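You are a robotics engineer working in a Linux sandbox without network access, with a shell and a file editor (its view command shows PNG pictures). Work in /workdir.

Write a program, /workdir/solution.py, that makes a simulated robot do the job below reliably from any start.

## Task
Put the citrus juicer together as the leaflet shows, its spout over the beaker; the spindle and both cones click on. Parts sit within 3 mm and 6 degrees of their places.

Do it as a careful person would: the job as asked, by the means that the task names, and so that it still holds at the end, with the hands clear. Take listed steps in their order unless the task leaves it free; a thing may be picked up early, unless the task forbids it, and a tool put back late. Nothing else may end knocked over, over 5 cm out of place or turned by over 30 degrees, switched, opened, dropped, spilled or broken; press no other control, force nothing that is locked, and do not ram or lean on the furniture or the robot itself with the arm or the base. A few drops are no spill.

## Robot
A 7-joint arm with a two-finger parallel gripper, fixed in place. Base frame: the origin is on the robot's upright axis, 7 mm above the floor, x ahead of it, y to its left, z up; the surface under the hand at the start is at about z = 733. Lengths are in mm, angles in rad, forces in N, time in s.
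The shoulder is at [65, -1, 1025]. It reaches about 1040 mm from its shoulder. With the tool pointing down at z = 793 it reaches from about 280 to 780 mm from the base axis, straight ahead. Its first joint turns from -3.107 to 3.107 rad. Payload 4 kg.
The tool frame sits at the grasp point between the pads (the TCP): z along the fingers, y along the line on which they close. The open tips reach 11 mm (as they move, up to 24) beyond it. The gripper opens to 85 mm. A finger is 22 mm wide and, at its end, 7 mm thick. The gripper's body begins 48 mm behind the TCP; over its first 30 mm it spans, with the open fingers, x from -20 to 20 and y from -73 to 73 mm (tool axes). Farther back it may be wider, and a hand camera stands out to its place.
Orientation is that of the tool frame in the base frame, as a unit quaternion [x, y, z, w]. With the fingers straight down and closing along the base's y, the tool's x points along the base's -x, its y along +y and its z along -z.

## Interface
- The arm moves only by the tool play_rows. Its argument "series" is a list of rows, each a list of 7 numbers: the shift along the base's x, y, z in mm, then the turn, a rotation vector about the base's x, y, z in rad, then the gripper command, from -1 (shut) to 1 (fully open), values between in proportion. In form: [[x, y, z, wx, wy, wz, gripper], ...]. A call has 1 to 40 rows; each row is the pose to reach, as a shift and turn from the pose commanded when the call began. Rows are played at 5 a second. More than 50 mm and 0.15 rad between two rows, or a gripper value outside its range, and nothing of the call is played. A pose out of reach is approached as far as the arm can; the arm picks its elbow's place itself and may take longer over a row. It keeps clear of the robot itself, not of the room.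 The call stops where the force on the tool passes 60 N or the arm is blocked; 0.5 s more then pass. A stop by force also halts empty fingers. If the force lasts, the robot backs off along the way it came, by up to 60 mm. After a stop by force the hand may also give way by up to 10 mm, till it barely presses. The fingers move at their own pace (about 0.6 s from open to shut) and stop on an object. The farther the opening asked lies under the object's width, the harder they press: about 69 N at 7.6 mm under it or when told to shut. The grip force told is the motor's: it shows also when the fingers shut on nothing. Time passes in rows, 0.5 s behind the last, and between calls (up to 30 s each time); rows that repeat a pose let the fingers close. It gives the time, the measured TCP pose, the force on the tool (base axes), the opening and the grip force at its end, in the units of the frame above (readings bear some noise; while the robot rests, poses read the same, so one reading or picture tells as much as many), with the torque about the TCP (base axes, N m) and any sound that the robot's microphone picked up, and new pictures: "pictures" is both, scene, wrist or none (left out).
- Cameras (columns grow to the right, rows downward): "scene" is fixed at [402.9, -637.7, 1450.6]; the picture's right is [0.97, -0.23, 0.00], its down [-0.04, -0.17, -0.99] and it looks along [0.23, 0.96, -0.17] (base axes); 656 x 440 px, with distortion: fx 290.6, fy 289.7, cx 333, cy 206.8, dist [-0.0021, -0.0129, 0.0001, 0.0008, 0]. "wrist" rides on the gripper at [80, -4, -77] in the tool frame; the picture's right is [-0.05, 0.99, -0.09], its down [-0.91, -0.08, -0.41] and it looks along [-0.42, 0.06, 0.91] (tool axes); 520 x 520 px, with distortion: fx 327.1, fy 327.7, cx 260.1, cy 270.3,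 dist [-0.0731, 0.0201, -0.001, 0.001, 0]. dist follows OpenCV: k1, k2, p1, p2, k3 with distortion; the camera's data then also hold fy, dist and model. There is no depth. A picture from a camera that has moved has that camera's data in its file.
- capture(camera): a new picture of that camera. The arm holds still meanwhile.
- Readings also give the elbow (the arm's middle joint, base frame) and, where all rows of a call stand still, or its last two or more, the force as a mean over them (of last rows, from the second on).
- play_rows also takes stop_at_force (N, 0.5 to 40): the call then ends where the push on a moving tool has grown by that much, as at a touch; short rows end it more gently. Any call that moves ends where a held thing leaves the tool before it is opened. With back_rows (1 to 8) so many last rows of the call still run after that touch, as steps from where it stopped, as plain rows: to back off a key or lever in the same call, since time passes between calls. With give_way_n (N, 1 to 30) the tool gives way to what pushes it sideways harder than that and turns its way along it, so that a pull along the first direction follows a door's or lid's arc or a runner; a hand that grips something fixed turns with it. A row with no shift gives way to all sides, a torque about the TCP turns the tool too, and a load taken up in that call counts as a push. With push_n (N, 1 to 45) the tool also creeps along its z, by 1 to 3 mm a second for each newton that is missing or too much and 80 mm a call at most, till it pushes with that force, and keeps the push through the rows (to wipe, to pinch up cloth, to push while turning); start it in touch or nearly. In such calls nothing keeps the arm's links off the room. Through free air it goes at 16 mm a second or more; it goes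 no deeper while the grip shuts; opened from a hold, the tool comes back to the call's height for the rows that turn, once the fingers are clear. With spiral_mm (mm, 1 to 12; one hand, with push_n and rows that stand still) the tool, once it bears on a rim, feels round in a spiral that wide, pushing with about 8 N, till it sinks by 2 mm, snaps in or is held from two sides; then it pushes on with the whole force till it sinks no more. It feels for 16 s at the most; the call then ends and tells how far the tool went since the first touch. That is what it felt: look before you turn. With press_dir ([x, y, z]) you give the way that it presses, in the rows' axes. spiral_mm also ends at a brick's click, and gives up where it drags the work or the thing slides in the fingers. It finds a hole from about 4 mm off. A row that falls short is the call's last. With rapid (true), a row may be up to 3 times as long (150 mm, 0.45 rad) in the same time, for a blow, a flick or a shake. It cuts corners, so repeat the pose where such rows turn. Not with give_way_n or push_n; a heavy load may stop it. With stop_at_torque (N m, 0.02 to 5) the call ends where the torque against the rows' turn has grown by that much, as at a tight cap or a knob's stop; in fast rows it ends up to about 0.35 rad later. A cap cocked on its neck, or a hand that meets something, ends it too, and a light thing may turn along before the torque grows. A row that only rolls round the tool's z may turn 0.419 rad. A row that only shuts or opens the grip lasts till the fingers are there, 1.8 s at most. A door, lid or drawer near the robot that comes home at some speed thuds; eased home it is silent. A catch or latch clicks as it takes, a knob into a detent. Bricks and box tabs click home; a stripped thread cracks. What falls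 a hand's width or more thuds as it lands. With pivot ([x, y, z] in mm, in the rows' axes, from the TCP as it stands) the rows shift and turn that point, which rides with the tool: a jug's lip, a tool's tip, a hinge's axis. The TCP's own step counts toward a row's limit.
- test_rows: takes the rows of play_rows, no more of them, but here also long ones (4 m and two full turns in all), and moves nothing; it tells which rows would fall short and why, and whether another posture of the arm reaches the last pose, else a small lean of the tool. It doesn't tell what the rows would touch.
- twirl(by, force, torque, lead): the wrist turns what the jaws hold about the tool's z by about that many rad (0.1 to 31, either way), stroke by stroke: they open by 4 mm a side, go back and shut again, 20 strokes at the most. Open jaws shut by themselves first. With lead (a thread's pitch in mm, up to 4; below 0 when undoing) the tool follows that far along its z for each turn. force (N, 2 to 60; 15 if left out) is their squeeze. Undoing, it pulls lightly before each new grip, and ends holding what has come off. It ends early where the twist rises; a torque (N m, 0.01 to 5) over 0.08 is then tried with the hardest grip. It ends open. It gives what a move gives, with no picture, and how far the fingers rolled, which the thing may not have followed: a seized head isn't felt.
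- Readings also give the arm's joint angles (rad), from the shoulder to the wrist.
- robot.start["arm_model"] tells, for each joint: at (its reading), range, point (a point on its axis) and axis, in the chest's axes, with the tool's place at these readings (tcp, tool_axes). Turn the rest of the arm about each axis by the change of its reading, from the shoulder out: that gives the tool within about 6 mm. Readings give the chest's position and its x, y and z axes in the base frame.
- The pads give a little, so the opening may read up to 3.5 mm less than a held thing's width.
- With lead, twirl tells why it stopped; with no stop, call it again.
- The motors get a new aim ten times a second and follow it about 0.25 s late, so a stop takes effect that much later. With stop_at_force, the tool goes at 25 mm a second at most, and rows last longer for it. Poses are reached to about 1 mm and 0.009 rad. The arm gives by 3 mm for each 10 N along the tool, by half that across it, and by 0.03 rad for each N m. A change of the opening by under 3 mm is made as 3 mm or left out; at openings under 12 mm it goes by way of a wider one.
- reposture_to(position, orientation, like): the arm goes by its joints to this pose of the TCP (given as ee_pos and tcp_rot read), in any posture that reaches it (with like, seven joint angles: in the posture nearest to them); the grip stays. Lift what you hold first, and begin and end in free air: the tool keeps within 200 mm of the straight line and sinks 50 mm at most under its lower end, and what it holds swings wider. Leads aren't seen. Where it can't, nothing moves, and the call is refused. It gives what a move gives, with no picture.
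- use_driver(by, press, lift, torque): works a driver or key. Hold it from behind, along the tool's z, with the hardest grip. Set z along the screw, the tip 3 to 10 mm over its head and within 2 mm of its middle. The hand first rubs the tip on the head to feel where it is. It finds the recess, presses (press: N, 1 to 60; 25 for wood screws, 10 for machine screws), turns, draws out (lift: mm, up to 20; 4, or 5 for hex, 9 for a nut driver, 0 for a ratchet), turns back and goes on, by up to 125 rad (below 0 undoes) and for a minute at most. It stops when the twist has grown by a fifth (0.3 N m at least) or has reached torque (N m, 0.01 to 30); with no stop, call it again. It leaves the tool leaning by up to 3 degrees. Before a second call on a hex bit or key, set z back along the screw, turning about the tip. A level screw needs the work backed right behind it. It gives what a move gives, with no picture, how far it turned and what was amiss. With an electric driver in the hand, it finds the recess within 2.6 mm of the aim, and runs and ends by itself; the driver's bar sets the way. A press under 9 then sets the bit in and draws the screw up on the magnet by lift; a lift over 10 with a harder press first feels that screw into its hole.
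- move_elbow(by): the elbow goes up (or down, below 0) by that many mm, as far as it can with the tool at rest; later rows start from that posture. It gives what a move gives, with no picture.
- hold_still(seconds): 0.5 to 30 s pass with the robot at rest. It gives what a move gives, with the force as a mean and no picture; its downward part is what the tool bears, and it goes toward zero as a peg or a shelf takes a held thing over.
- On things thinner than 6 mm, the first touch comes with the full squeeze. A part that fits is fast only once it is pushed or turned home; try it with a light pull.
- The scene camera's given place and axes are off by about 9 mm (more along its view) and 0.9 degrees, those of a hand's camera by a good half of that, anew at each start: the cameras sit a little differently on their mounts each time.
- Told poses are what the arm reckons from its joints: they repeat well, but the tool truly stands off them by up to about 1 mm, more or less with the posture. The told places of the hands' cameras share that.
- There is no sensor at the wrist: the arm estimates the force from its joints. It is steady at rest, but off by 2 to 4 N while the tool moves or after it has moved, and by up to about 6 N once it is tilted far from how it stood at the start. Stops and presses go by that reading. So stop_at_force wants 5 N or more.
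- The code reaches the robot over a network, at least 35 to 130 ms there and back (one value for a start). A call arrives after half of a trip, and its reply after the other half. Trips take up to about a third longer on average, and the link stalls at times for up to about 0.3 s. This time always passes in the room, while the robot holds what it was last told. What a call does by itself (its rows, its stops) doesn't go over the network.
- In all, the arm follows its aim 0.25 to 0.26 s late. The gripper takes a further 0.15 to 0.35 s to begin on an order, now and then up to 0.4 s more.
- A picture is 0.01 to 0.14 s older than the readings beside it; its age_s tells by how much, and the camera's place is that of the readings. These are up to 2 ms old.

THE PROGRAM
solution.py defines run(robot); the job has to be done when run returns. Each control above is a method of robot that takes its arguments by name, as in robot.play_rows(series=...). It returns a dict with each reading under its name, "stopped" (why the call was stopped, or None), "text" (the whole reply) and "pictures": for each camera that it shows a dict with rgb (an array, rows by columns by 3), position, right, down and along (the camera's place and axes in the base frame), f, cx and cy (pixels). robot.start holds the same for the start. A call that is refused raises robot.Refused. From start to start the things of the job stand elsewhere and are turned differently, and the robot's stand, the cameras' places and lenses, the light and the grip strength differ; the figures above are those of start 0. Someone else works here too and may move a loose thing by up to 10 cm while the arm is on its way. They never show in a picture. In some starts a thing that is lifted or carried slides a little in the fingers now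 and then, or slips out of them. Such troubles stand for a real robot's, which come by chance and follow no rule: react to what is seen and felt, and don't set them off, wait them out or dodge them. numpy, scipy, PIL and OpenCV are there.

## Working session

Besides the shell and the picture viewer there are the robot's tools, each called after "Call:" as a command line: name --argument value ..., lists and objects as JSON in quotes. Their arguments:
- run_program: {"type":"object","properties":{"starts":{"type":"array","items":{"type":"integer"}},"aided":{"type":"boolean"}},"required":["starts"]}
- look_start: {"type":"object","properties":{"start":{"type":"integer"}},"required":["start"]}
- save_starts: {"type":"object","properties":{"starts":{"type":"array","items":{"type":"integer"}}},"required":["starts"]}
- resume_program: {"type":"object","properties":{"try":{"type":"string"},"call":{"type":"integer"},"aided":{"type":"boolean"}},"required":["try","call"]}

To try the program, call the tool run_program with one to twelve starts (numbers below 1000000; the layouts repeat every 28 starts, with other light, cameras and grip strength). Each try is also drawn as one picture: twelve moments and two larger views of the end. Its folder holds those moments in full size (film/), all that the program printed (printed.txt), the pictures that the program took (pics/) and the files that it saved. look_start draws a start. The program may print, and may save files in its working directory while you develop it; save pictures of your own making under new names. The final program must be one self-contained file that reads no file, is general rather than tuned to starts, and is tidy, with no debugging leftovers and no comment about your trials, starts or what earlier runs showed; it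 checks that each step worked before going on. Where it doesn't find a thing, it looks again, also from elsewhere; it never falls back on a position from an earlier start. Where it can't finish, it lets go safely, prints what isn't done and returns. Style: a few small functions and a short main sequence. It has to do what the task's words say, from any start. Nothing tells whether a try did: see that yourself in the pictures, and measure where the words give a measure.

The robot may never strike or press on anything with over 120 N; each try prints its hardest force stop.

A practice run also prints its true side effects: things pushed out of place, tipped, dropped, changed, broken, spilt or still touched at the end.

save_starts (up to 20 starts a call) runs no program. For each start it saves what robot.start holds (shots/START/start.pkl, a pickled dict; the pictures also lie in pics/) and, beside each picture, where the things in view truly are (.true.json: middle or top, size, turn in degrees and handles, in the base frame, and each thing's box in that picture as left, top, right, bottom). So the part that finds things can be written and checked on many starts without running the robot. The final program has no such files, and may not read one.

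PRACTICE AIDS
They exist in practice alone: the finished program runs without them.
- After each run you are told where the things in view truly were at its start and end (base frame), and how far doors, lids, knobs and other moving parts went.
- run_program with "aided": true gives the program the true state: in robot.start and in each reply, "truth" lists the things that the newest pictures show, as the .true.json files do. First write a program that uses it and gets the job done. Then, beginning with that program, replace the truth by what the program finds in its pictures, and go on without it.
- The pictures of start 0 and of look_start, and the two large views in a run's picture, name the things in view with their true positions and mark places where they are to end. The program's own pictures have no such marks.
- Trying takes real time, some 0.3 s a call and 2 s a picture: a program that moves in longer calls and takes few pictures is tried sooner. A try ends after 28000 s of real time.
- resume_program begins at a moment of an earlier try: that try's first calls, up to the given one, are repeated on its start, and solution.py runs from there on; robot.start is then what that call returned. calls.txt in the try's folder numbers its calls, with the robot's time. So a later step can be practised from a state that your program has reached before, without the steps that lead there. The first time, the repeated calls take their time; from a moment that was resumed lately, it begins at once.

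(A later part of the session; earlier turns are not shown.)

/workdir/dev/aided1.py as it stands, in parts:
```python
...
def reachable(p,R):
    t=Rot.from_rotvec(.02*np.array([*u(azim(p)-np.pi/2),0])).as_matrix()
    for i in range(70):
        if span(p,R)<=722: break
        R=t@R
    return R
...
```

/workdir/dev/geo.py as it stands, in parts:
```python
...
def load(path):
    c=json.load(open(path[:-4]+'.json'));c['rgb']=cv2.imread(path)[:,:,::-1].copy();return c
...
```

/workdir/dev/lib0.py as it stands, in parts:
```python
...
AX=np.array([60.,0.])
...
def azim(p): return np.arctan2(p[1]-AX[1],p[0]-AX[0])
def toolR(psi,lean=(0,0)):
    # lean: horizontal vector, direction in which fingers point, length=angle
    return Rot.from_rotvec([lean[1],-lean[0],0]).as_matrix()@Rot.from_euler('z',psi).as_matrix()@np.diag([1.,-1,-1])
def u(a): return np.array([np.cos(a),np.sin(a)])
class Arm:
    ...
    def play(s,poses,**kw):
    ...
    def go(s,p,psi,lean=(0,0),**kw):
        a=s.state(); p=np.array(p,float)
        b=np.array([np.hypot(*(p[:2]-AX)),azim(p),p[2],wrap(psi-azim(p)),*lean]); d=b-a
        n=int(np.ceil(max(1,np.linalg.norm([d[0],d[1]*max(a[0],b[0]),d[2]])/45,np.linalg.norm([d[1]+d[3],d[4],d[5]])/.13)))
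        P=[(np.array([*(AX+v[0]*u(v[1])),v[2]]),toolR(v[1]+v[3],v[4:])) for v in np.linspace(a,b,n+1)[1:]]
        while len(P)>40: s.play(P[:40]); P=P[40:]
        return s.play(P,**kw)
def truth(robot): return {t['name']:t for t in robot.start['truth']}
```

Call:
run_program --starts '[4]' --aided true

```text
start 4: the program ran to its end; ended at 259 s after 234 calls; force stops 0; side effects: none; picture: runs/008_start4/film.png
truly, at the start (base frame, mm): juicer base middle [468.0, -236.0, 804.0], turned 44.0 degrees; drip dish middle [293.0, -226.0, 753.0], turned 18.0 degrees; juice beaker middle [444.0, -633.0, 778.0], turned 24.0 degrees; seal ring middle [641.0, -426.0, 750.0], turned 127.0 degrees; spouted juice bowl middle [631.0, -25.0, 774.0], turned 67.0 degrees; pulp strainer middle [369.0, 24.0, 758.0], turned -134.0 degrees; pulp paddle middle [454.0, -501.0, 752.0], turned 9.0 degrees; dust cover middle [591.0, -614.0, 788.0], turned -18.0 degrees; drive spindle middle [404.0, -430.0, 790.0], turned 9.0 degrees; small lime cone middle [662.0, -237.0, 766.0], turned -19.0 degrees; large orange cone middle [548.0, -470.0, 773.0], turned 36.0 degrees; spindle block middle [404.0, -430.0, 759.0], turned -118.0 degrees; juicer leaflet middle [806.0, -350.0, 878.0], turned -90.0 degrees
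truly, at the end (base frame, mm): juicer base middle [467.0, -235.0, 804.0], turned 43.0 degrees; drip dish middle [293.0, -226.0, 753.0], turned 18.0 degrees; juice beaker middle [444.0, -633.0, 778.0], turned 24.0 degrees; spouted juice bowl middle [451.0, -219.0, 873.0], turned 41.0 degrees; pulp strainer middle [593.0, -226.0, 758.0], turned -158.0 degrees; pulp paddle middle [441.0, -208.0, 893.0], turned -7.0 degrees; dust cover middle [442.0, -209.0, 940.0], turned 2.0 degrees; large orange cone middle [442.0, -208.0, 929.0], turned 44.0 degrees; spindle block middle [404.0, -430.0, 759.0], turned -118.0 degrees; juicer leaflet middle [809.0, -351.0, 878.0], turned -90.0 degrees
truly, parts that move: pizza box inner wall turns from 90 (shut) to 0 (open) degrees: 0 at the start, 0 to 0 on the way, 0 at the end; pizza box wall top turns from 90 (shut) to 0 (open) degrees: -0 at the start, -0 to -0 on the way, -0 at the end; pizza box right front ear turns from 90 (shut) to 0 (open) degrees: -0 at the start, -0 to -0 on the way, -0 at the end; pizza box front wall turns from 90 (shut) to 0 (open) degrees: -0 at the start, -0 to -0 on the way, -0 at the end; pizza box left front ear turns from 90 (shut) to 0 (open) degrees: -0 at the start, -0 to -0 on the way, -0 at the end
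235.0, 804.0]
== large orange cone [0.08 0.   1.   5.76 5.76]
 grip ([547.9, -470.1, 767.5], [1.1, -1.9, 1.2], 58.0, ['mean force: [0.93, -1.4, 1.32]']) 22.1
 lift ([548.4, -470.2, 984.9], [-0.1, -1.7, 2.4], 58.0, [])
 inhand [-0.5  0.8  0.2] 0 [-0.424, 0.351, 0.112, 1.63, -0.045, 1.157, 0.026]
 fine [[-0.0, 0.2, 0.3], [0.2, 0.1, 0.2], [0.2, 0.1, 0.3], [0.2, 0.1, 0.3], [-0.003, 0.003, -0.002]]
 down 156.1 ([442.0, -208.2, 924.2], [1.5, -1.6, 3.6], 58.0, ["stopped in row 7: the force on the tool changed by as much as was asked; the commanded pose now lies on the row's line, as far along as the tool got"])
 push 156.0 ([442.1, -208.4, 924.1], [1.4, 0.2, 6.9], 58.0, [])
 push 155.9 ([442.3, -208.3, 924.0], [0.0, -0.6, 10.6], 58.0, [])
 push 155.8 ([442.4, -208.5, 923.9], [-0.5, 1.2, 14.5], 58.0, [])
 push 155.0 ([442.1, -208.0, 923.1], [-0.8, 1.6, 16.8], 58.0, ['heard: snap'])
 push 154.3 ([442.5, -208.2, 922.4], [-1.6, 2.1, 19.2], 58.0, [])
 push 153.0 ([442.8, -208.5, 921.1], [-0.7, 2.1, 18.8], 58.0, [])
 push 150.9 ([442.9, -208.7, 919.0], [0.1, 0.2, 18.9], 57.7, [])
 push 149.3 ([443.3, -208.9, 917.4], [-1.0, 0.6, 19.0], 57.7, [])
 push 147.6 ([443.6, -209.1, 915.6], [0.4, 2.0, 20.8], 57.7, [])
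 push 145.8 ([443.9, -209.3, 913.8], [-0.2, 2.4, 19.5], 57.2, [])
 push 143.8 ([444.0, -209.3, 911.8], [0.3, 1.0, 19.6], 56.7, [])
 push 140.9 ([444.2, -209.3, 908.9], [0.5, 0.4, 19.2], 56.4, [])
 push 141.0 ([444.3, -209.3, 909.0], [-0.7, 1.1, 23.5], 56.4, [])
 push 140.8 ([444.3, -209.3, 908.8], [-1.5, 1.5, 27.2], 56.4, [])
 push 140.8 ([444.4, -209.4, 908.8], [-2.5, 2.0, 30.9], 56.4, [])
 push 140.7 ([444.4, -209.4, 908.7], [-2.9, 2.3, 33.0], 56.4, [])
 after ([444.2, -209.3, 908.8], [3.7, -1.4, 2.1], 56.4, [])
 err [ 0.3  0.4 -0.4]
 placed [-0.5  0.7] [155.  210.7] 0 44.0 [467.0, -235.0, 804.0]
== dust cover [4.41 0.4  1.   5.41 5.76]
 grip ([586.7, -609.4, 843.3], [0.2, -0.6, -0.6], 24.4, ['mean force: [0.16, -1.11, -0.42]']) 21.4
 lift ([587.1, -608.7, 1076.3], [1.0, -1.7, -1.9], 24.4, [])
 inhand [-0.7  0.   0.7] 0 [-0.407, 0.01, 0.091, 1.831, 0.01, 0.904, -0.031]
 fine [[0.1, 0.7, -0.0], [-0.0, 0.7, 0.3], [-0.0, 0.7, 0.3], [-0.0, 0.7, 0.3], [-0.002, -0.003, 0.002]]
 down 149.8 ([436.5, -206.4, 994.6], [0.1, 0.5, 1.1], 24.4, ["stopped in row 7: the force on the tool changed by as much as was asked; the commanded pose now lies on the row's line, as far along as the tool got"])
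 err [-0.   0.7 -0.7]
 placed [0.2 0.1] [150.1 236.5] 0 2.0 [467.0, -235.0, 804.0]
```

```bash
cd /workdir; grep -vE "^ (lift|err)" $(ls -d runs/* | tail -1)/printed.txt | sed -e 's/the force on the tool changed.*/TOUCH/' -e "s/'mean force[^']*'//" -e 's/[][(),]//g' | cut -c1-200
```

```text
S 1.0061855670103093 B  441.78917901 -208.85790032 F  510.28679119 -279.78925416 745.0
== seal ring 1.21 0.1  1.   5.93 5.76
 grip 640.0 -425.4 771.4 -1.0 -1.3 0.0 32.8  3.1
 inhand -0.8  0.1  0.6 0 -0.452 0.379 0.07 1.861 -0.038 0.803 0.019
 fine 0.0 0.2 0.2 0.1 0.1 0.1 0.1 0.1 0.1 0.1 0.1 0.1 -0.002 -0.0 -0.003
 down 99.1 441.1 -208.6 871.2 0.5 -1.3 -0.7 34.3 "stopped in row 7: TOUCH
 placed 0.2 0.1  98.4 108.3 0 114.0 468.0 -236.0 804.0
== drive spindle 0.01 0.   1.   5.41 5.76
 grip 403.7 -430.6 826.3 0.3 -2.0 3.7 12.0  21.7
 inhand  0.2  0.4 -0.8 1 -0.436 0.374 0.093 1.67 -0.038 1.098 0.019
 fine -0.2 0.1 -0.4 -0.0 -0.1 -0.5 -0.0 -0.1 -0.4 -0.0 -0.1 -0.4 -0.001 0.002 0.0
 down 99.9 442.1 -209.5 922.3 -0.4 -0.5 1.7 12.0 "stopped in row 7: TOUCH
 push 99.9 442.3 -209.5 922.3 -1.0 -0.2 5.0 12.0 
 push 99.8 442.4 -209.3 922.2 -1.4 -0.7 8.7 12.0 
 push 99.7 442.6 -209.8 922.1 -1.4 0.6 12.5 12.0 
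 push 99.7 442.6 -209.8 922.1 -1.9 0.4 16.0 12.0 
 push 99.7 442.7 -209.7 922.1 -2.5 0.7 19.7 12.0 
 push 98.6 442.5 -209.3 921.0 -3.9 2.3 22.5 12.0 'heard: snap'
 push 98.6 442.4 -209.3 921.0 -3.6 1.8 25.1 12.0 
 push 95.4 443.0 -209.6 917.8 -3.0 0.2 22.9 12.0 
 push 94.6 443.1 -209.6 917.0 -3.7 0.6 26.1 12.0 
 push 92.2 443.4 -209.9 914.6 -2.9 0.7 22.0 12.0 
 push 90.9 443.5 -210.1 913.3 -4.3 1.2 26.0 12.0 
 push 87.7 444.1 -210.2 910.1 -2.8 -0.2 22.3 12.0 
 push 87.2 444.1 -210.2 909.6 -2.1 -0.3 26.0 12.0 
 push 86.9 444.1 -210.0 909.3 -2.9 0.1 29.6 12.0 
 push 82.1 444.2 -210.3 904.4 -1.6 -0.3 24.5 12.0 
 push 82.1 444.2 -210.3 904.4 -3.1 0.6 28.8 12.0 
 after 444.1 -210.2 904.4 3.5 -3.0 1.6 12.0 
 placed 0.2 0.1  98.4 179.9 0 29.0 468.0 -236.0 804.0
== spouted juice bowl  0.04  0.    1.    0.   -0.4 
 grip 617.3 -19.4 788.3 0.8 0.7 2.5 29.9  21.6
 inhand 0.2 0.2 0.5 0 -0.442 0.344 0.089 1.6 -0.035 1.201 0.138
 fine -0.1 0.2 0.8 0.2 0.0 0.5 0.2 0.0 0.6 0.2 0.0 0.6 -0.0 -0.002 -0.001
 down 97.5 442.0 -209.4 886.9 0.7 -0.6 2.2 29.9 "stopped in row 7: TOUCH
 placed 0.7 0.3  98.4 156.  0 44.0 468.0 -236.0 804.0
== pulp strainer  0.02  0.   -1.    0.35  5.93
 grip 347.6 81.9 777.6 0.3 -1.3 1.7 9.9  22.0
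 inhand   2.2   2.8 -33.8 9 -0.319 0.342 0.058 1.635 -0.024 1.162 0.033
== pulp paddle 0.17 0.   1.   5.93 5.76
 grip 454.2 -501.3 771.2 2.1 -1.0 2.4 25.2  22.1
 inhand -0.5 -0.6  0.6 0 -0.435 0.358 0.096 1.635 -0.038 1.15 0.021
 fine 0.4 0.2 0.5 0.1 0.3 -0.0 0.1 0.3 0.1 0.1 0.3 0.1 -0.003 -0.003 -0.004
 down 176.8 442.1 -208.9 949.8 -0.1 -0.4 1.0 24.7 "stopped in row 3: TOUCH
 push 174.8 442.1 -209.1 947.8 0.4 -0.5 1.7 24.7 
 push 172.7 442.2 -208.9 945.7 1.6 -0.7 3.0 24.7 
 push 170.9 441.9 -208.6 943.9 1.1 -0.3 2.9 24.7 
 push 168.6 441.9 -208.5 941.6 1.4 0.0 3.6 24.7 
 push 167.7 441.9 -208.7 940.7 1.3 1.1 3.4 24.7 
 push 165.8 441.7 -208.4 938.8 0.5 1.9 4.3 24.7 
 push 163.4 441.8 -208.4 936.4 -0.3 2.7 2.9 24.7 
 push 161.8 441.9 -208.2 934.7 0.3 1.3 3.3 24.7 
 push 160.2 441.8 -208.0 933.1 0.5 1.7 3.1 24.7 
 push 157.9 441.8 -208.1 930.8 0.0 1.8 3.0 24.7 
 push 155.5 441.5 -208.1 928.4 -1.1 1.1 2.4 24.7 
 push 153.8 442.0 -208.2 926.7 -0.5 1.6 3.0 24.7 
 push 152.1 441.9 -208.2 925.0 0.2 1.7 3.8 24.7 
 push 149.8 441.9 -208.2 922.7 0.0 1.2 3.5 24.7 
 push 147.8 441.8 -208.3 920.7 -0.3 1.7 4.3 24.7 
 push 145.6 441.8 -208.4 918.4 0.2 2.2 3.5 24.7 
 after 441.8 -208.4 918.4 0.2 2.1 3.4 24.7 
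 placed -1.9  0.7 140.1 154.  0 -7.0 467.0 -235.0 804.0
== small lime cone 0.01 0.   1.   5.93 5.76
 grip 691.9 -246.0 773.2 -1.3 -2.0 5.9 41.6  21.6
 inhand -0.8  0.5 -3.2 1 -0.426 0.36 0.106 1.641 -0.044 1.14 0.024
 fine -0.2 0.0 0.1 0.4 0.0 0.2 0.3 0.0 0.1 0.3 0.0 0.1 0.001 0.004 -0.004
 down 158.6 442.4 -208.7 929.8 1.4 -0.9 3.7 41.6 "stopped in row 6: TOUCH
 push 158.5 442.3 -208.7 929.7 2.2 -0.3 6.6 41.6 
 push 158.4 442.3 -208.8 929.6 1.8 0.0 10.3 41.6 
 push 157.5 442.7 -208.3 928.7 0.9 0.8 12.5 41.6 'heard: snap'
 push 157.5 442.9 -208.4 928.7 -0.7 2.0 16.5 41.6 
 push 157.4 442.9 -208.3 928.6 -1.0 1.2 19.9 41.6 
 push 156.8 442.9 -208.3 928.0 -1.7 1.4 22.1 41.6 
 push 155.8 443.1 -208.6 927.0 -2.8 0.8 23.7 41.1 
 push 154.6 443.3 -208.8 925.7 -3.2 0.8 23.0 41.1 
 push 151.4 443.8 -209.1 922.5 -1.3 -0.1 21.8 40.0 
 push 151.4 443.8 -209.1 922.5 -2.3 0.3 25.8 40.0 
 push 148.4 443.9 -209.0 919.5 -0.8 0.0 24.3 40.0 
 push 148.2 444.0 -209.0 919.3 -1.8 0.5 27.8 40.0 
 push 144.6 444.5 -209.5 915.7 -1.6 0.6 24.5 40.0 
 push 144.1 444.6 -209.5 915.2 -2.7 1.0 28.1 40.0 
 push 141.2 444.6 -209.6 912.3 0.5 1.8 24.6 40.0 
 push 140.8 444.7 -209.7 911.9 -0.3 2.3 27.2 40.0 
 after 444.6 -209.3 911.6 5.6 -0.8 1.0 40.0 
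 placed -0.5  0.7 155.  196.8 0 -30.0 467.0 -235.0 804.0
== large orange cone 0.08 0.   1.   5.76 5.76
 grip 547.9 -470.1 767.5 1.1 -1.9 1.2 58.0  22.1
 inhand -0.5  0.8  0.2 0 -0.424 0.351 0.112 1.63 -0.045 1.157 0.026
 fine -0.0 0.2 0.3 0.2 0.1 0.2 0.2 0.1 0.3 0.2 0.1 0.3 -0.003 0.003 -0.002
 down 156.1 442.0 -208.2 924.2 1.5 -1.6 3.6 58.0 "stopped in row 7: TOUCH
 push 156.0 442.1 -208.4 924.1 1.4 0.2 6.9 58.0 
 push 155.9 442.3 -208.3 924.0 0.0 -0.6 10.6 58.0 
 push 155.8 442.4 -208.5 923.9 -0.5 1.2 14.5 58.0 
 push 155.0 442.1 -208.0 923.1 -0.8 1.6 16.8 58.0 'heard: snap'
 push 154.3 442.5 -208.2 922.4 -1.6 2.1 19.2 58.0 
 push 153.0 442.8 -208.5 921.1 -0.7 2.1 18.8 58.0 
 push 150.9 442.9 -208.7 919.0 0.1 0.2 18.9 57.7 
 push 149.3 443.3 -208.9 917.4 -1.0 0.6 19.0 57.7 
 push 147.6 443.6 -209.1 915.6 0.4 2.0 20.8 57.7 
 push 145.8 443.9 -209.3 913.8 -0.2 2.4 19.5 57.2 
 push 143.8 444.0 -209.3 911.8 0.3 1.0 19.6 56.7 
 push 140.9 444.2 -209.3 908.9 0.5 0.4 19.2 56.4 
 push 141.0 444.3 -209.3 909.0 -0.7 1.1 23.5 56.4 
 push 140.8 444.3 -209.3 908.8 -1.5 1.5 27.2 56.4 
 push 140.8 444.4 -209.4 908.8 -2.5 2.0 30.9 56.4 
 push 140.7 444.4 -209.4 908.7 -2.9 2.3 33.0 56.4 
 after 444.2 -209.3 908.8 3.7 -1.4 2.1 56.4 
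 placed -0.5  0.7 155.  210.7 0 44.0 467.0 -235.0 804.0
== dust cover 4.41 0.4  1.   5.41 5.76
 grip 586.7 -609.4 843.3 0.2 -0.6 -0.6 24.4  21.4
 inhand -0.7  0.   0.7 0 -0.407 0.01 0.091 1.831 0.01 0.904 -0.031
 fine 0.1 0.7 -0.0 -0.0 0.7 0.3 -0.0 0.7 0.3 -0.0 0.7 0.3 -0.002 -0.003 0.002
 down 149.8 436.5 -206.4 994.6 0.1 0.5 1.1 24.4 "stopped in row 7: TOUCH
 placed 0.2 0.1 150.1 236.5 0 2.0 467.0 -235.0 804.0
```

```bash
cd /workdir/dev && cat > tags.py <<'E'
import sys,pickle,cv2,numpy as np,re
L=pickle.load(open(sys.argv[1]+'/log.pkl','rb'));n=int(sys.argv[3]);sz=int(sys.argv[4]);out=[]
for r in L:
    if re.search(sys.argv[2],r.get('tag','')):
        a=cv2.resize(r['pictures']['wrist']['rgb'],(sz,sz),interpolation=cv2.INTER_AREA);cv2.putText(a,r['tag']+' %.1f %.0fs'%(r['gripper_width'],r['time_s']),(3,14),0,.5,(255,255,0),1);out.append(a)
while len(out)%n:out.append(out[0]*0)
cv2.imwrite('m.png',np.vstack([np.hstack(out[i:i+n]) for i in range(0,len(out),n)])[:,:,::-1])
E
python3 tags.py ../runs/008_start4 'strainer|entry|lime cone (near|grip)|bowl hover|cover placed' 5 380
```

```text
Traceback (most recent call last):
  File "/workdir/dev/tags.py", line 5, in <module>
    a=cv2.resize(r['pictures']['wrist']['rgb'],(sz,sz),interpolation=cv2.INTER_AREA);cv2.putText(a,r['tag']+' %.1f %.0fs'%(r['gripper_width'],r['time_s']),(3,14),0,.5,(255,255,0),1);out.append(a)
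                                                                                                                           ~^^^^^^^^^^^^^^^^^
KeyError: 'gripper_width'
```

View /workdir/dev/m.png

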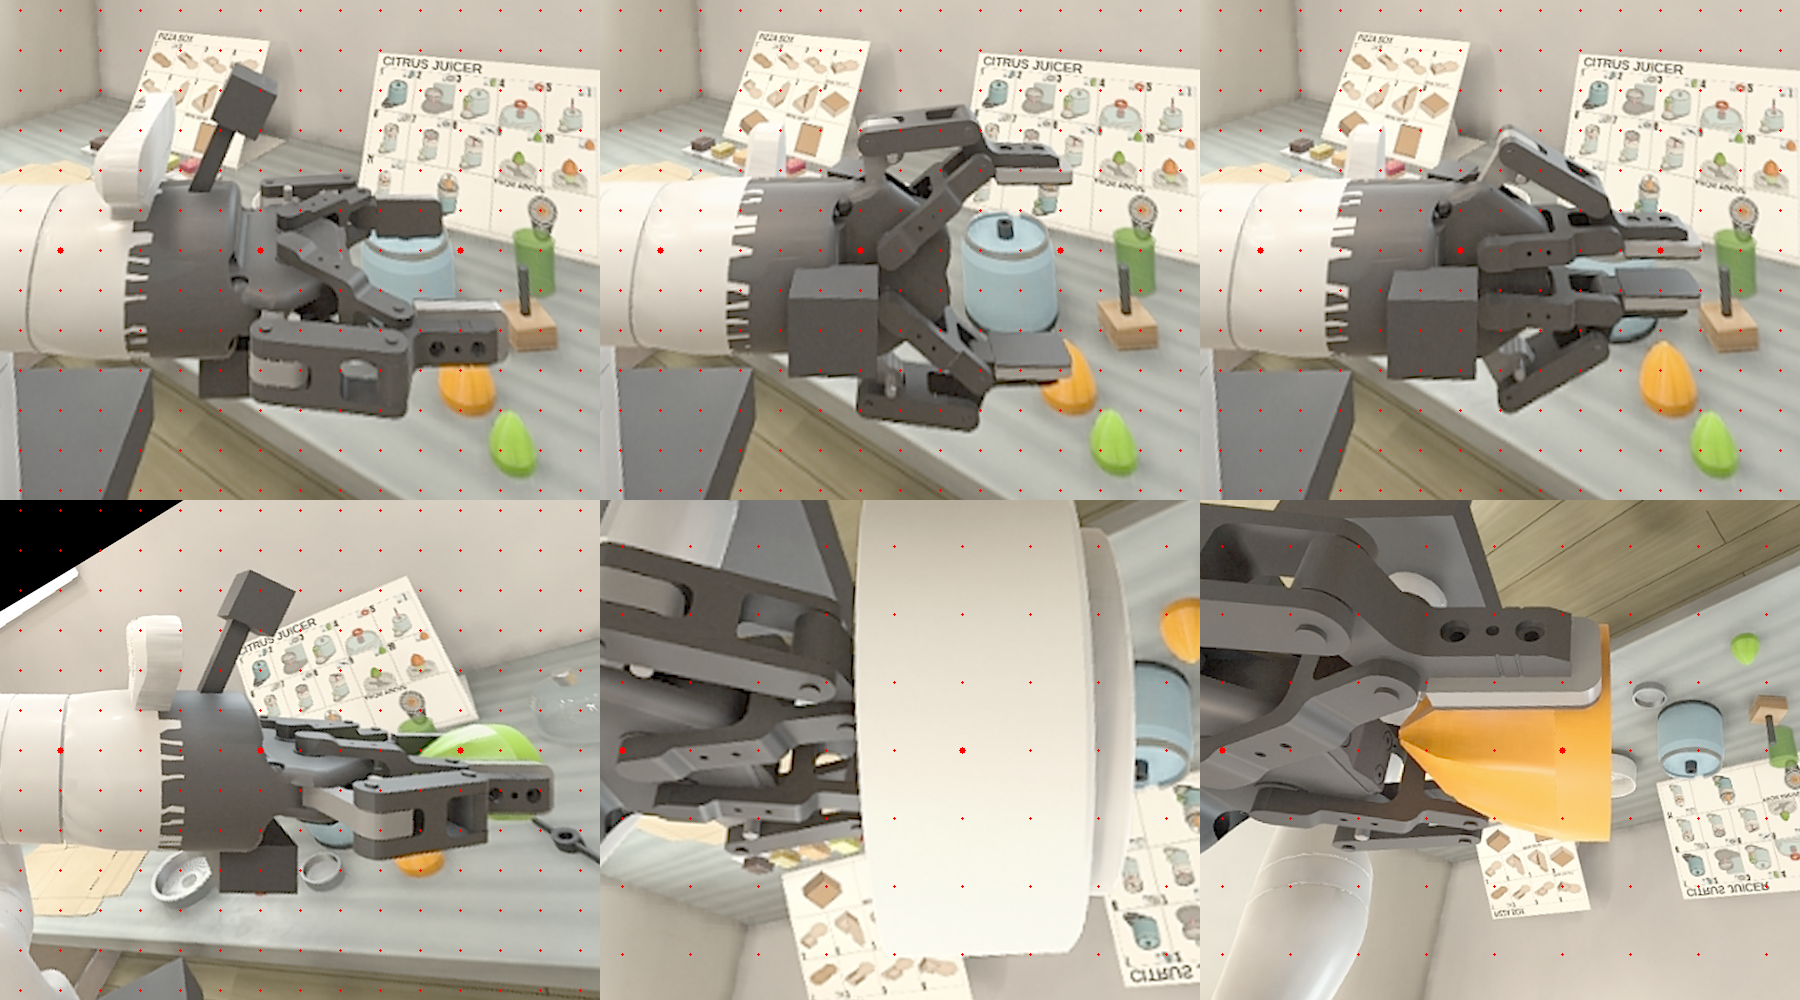

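```bash
cd /workdir/dev && sed -i "s/+' %.1f %.0fs'%(r\['gripper_width'\],r\['time_s'\])//" tags.py && python3 tags.py ../runs/008_start4 'strainer|entry|lime cone (near|grip)|bowl hover|cover placed' 5 380; grep -A4 "== pulp str" ../runs/008_start4/printed.txt; python3 -c "
import pickle
L=pickle.load(open('../runs/008_start4/log.pkl','rb'));print(L[0].keys(),L[0]['text'])
for r in L:
  if 'strainer' in r['tag'] or 'paddle n' in r['tag']: print(r['tag'],[(t['centre'],t['tilt'],t['foot_top_z']) for t in r['truth'] if 'strainer' in t['name'] or 'lime' in t['name']])"
```

```text
== pulp strainer [ 0.02  0.   -1.    0.35  5.93]
 grip ([347.6, 81.9, 777.6], [0.3, -1.3, 1.7], 9.9, ['mean force: [0.48, -1.44, 1.53]']) 22.0
 lift ([347.6, 81.4, 985.8], [2.2, 1.0, -1.0], 10.4, [])
 inhand [  2.2   2.8 -33.8] 9 [-0.319, 0.342, 0.058, 1.635, -0.024, 1.162, 0.033]
== pulp paddle [0.17 0.   1.   5.93 5.76]
dict_keys(['stopped', 'text', 'taken', 'truth', 'pictures', 'tag']) taken
pulp strainer near [([369.0, 24.0, 758.0], 0, [745.0, 771.0]), ([662.0, -237.0, 766.0], 0, [745.0, 787.0])]
pulp strainer grip [([370.0, 25.0, 758.0], 0, [745.0, 772.0]), ([662.0, -237.0, 766.0], 0, [745.0, 787.0])]
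pulp strainer lift [([368.0, 31.0, 935.0], 19, [895.0, 976.0]), ([662.0, -237.0, 766.0], 0, [745.0, 787.0])]
pulp strainer hover [([445.0, -206.0, 947.0], 9, [921.0, 974.0]), ([662.0, -237.0, 766.0], 0, [745.0, 787.0])]
pulp paddle near [([593.0, -226.0, 758.0], 0, [745.0, 771.0]), ([691.0, -245.0, 766.0], 0, [745.0, 787.0])]
```

View /workdir/dev/m.png

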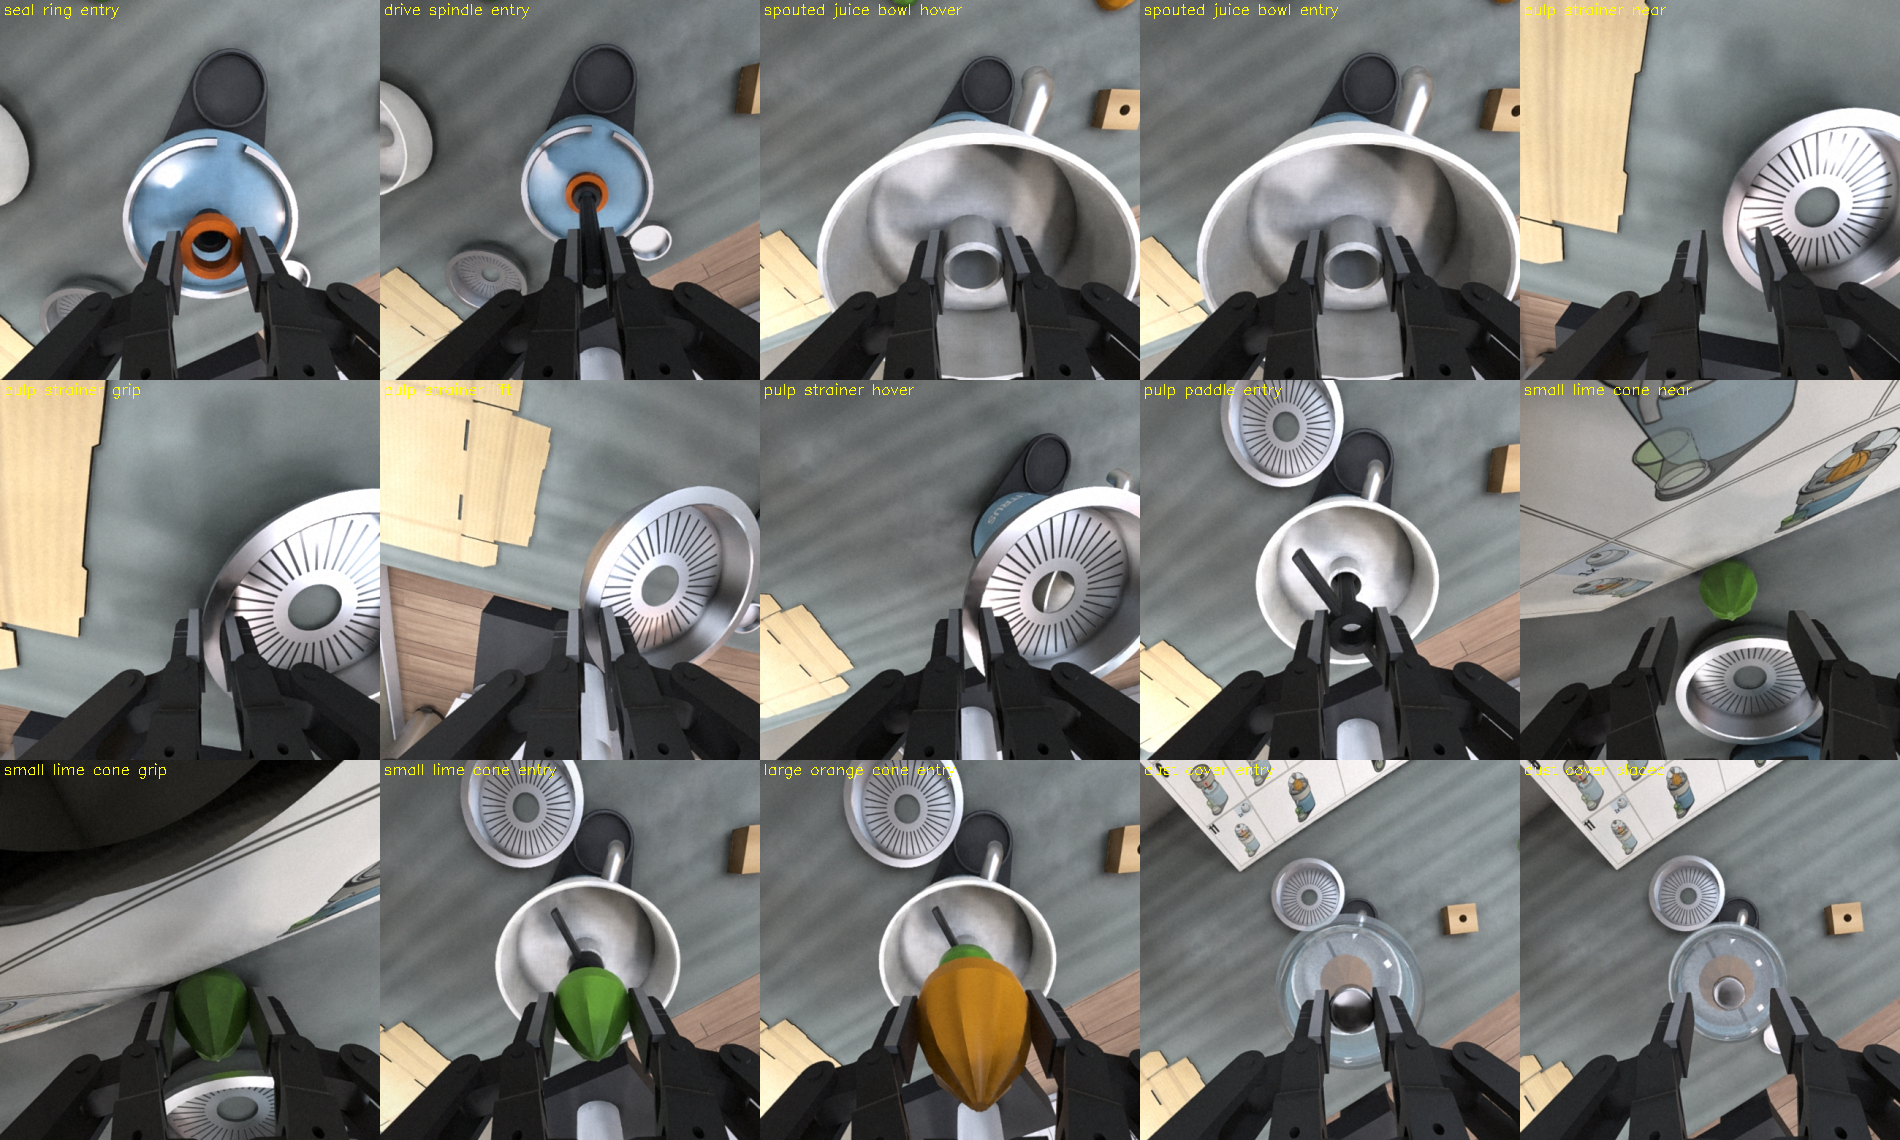

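```bash
cd /workdir
python3 - <<'E'
import pickle,numpy as np
T=pickle.load(open('dev/T.pkl','rb'))
N=['drip dish','juice beaker','seal ring','spouted juice bowl','pulp strainer','drive spindle','pulp paddle','small lime cone','large orange cone','dust cover']
A=[];D=[];Bz=[]
for s,t in T.items():
    b=np.array(t['juicer base']['centre'][:2]);P=np.array([t[n]['centre'][:2] for n in N]);az=np.degrees(np.arctan2(P[:,1],P[:,0]-60));ab=np.degrees(np.arctan2(b[1],b[0]-60))
    A.append([az.min(),az.max(),ab,(az-ab).min(),(az-ab).max(),np.linalg.norm(P-b,axis=1).max()])
print(np.min(A,0).round(),np.max(A,0).round())
E
cat dev/lib0.py dev/aided1.py > solution.py; cat >> solution.py <<'E'
def look(a,t,rel,th,dist):
    psi=azim(t)+rel; R=toolR(psi,th*u(psi))
    for i in range(6):
        p=t-R@(a.cp+dist*(a.cR@[0,-.2,1])); R=reachable(p,R)
    return go(a,p,psi,th)
def run(robot):
    a=Arm(robot); T=truth(robot)
    def snap(tag):
        r=a.play([(a.p,a.R)]*2,pictures='wrist'); r['tag']=tag
    for f in np.arange(-4,5)*.48:
        go(a,[*(AX+450*u(f)),1100],f,.55); snap('survey')
    b=T['juicer base']; B=np.array([*(np.array(b['centre'][:2])-37.5*u(np.radians(b['yaw']-90))),840])
    for v in[(2.5,.1,200),(1.3,.45,280),(0,-.15,220),(-1.3,0,200),(-2.5,.3,280),(0,.7,240)]:
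        look(a,B,*v); snap('cal')
    print(a.last['joint angles'])
    pickle.dump([robot.start]+a.log,open('log.pkl','wb'))
E
```

```text
[-94. -23. -57. -45.  20. 330.] [ 47. 111.  84. -27.  47. 447.]
```

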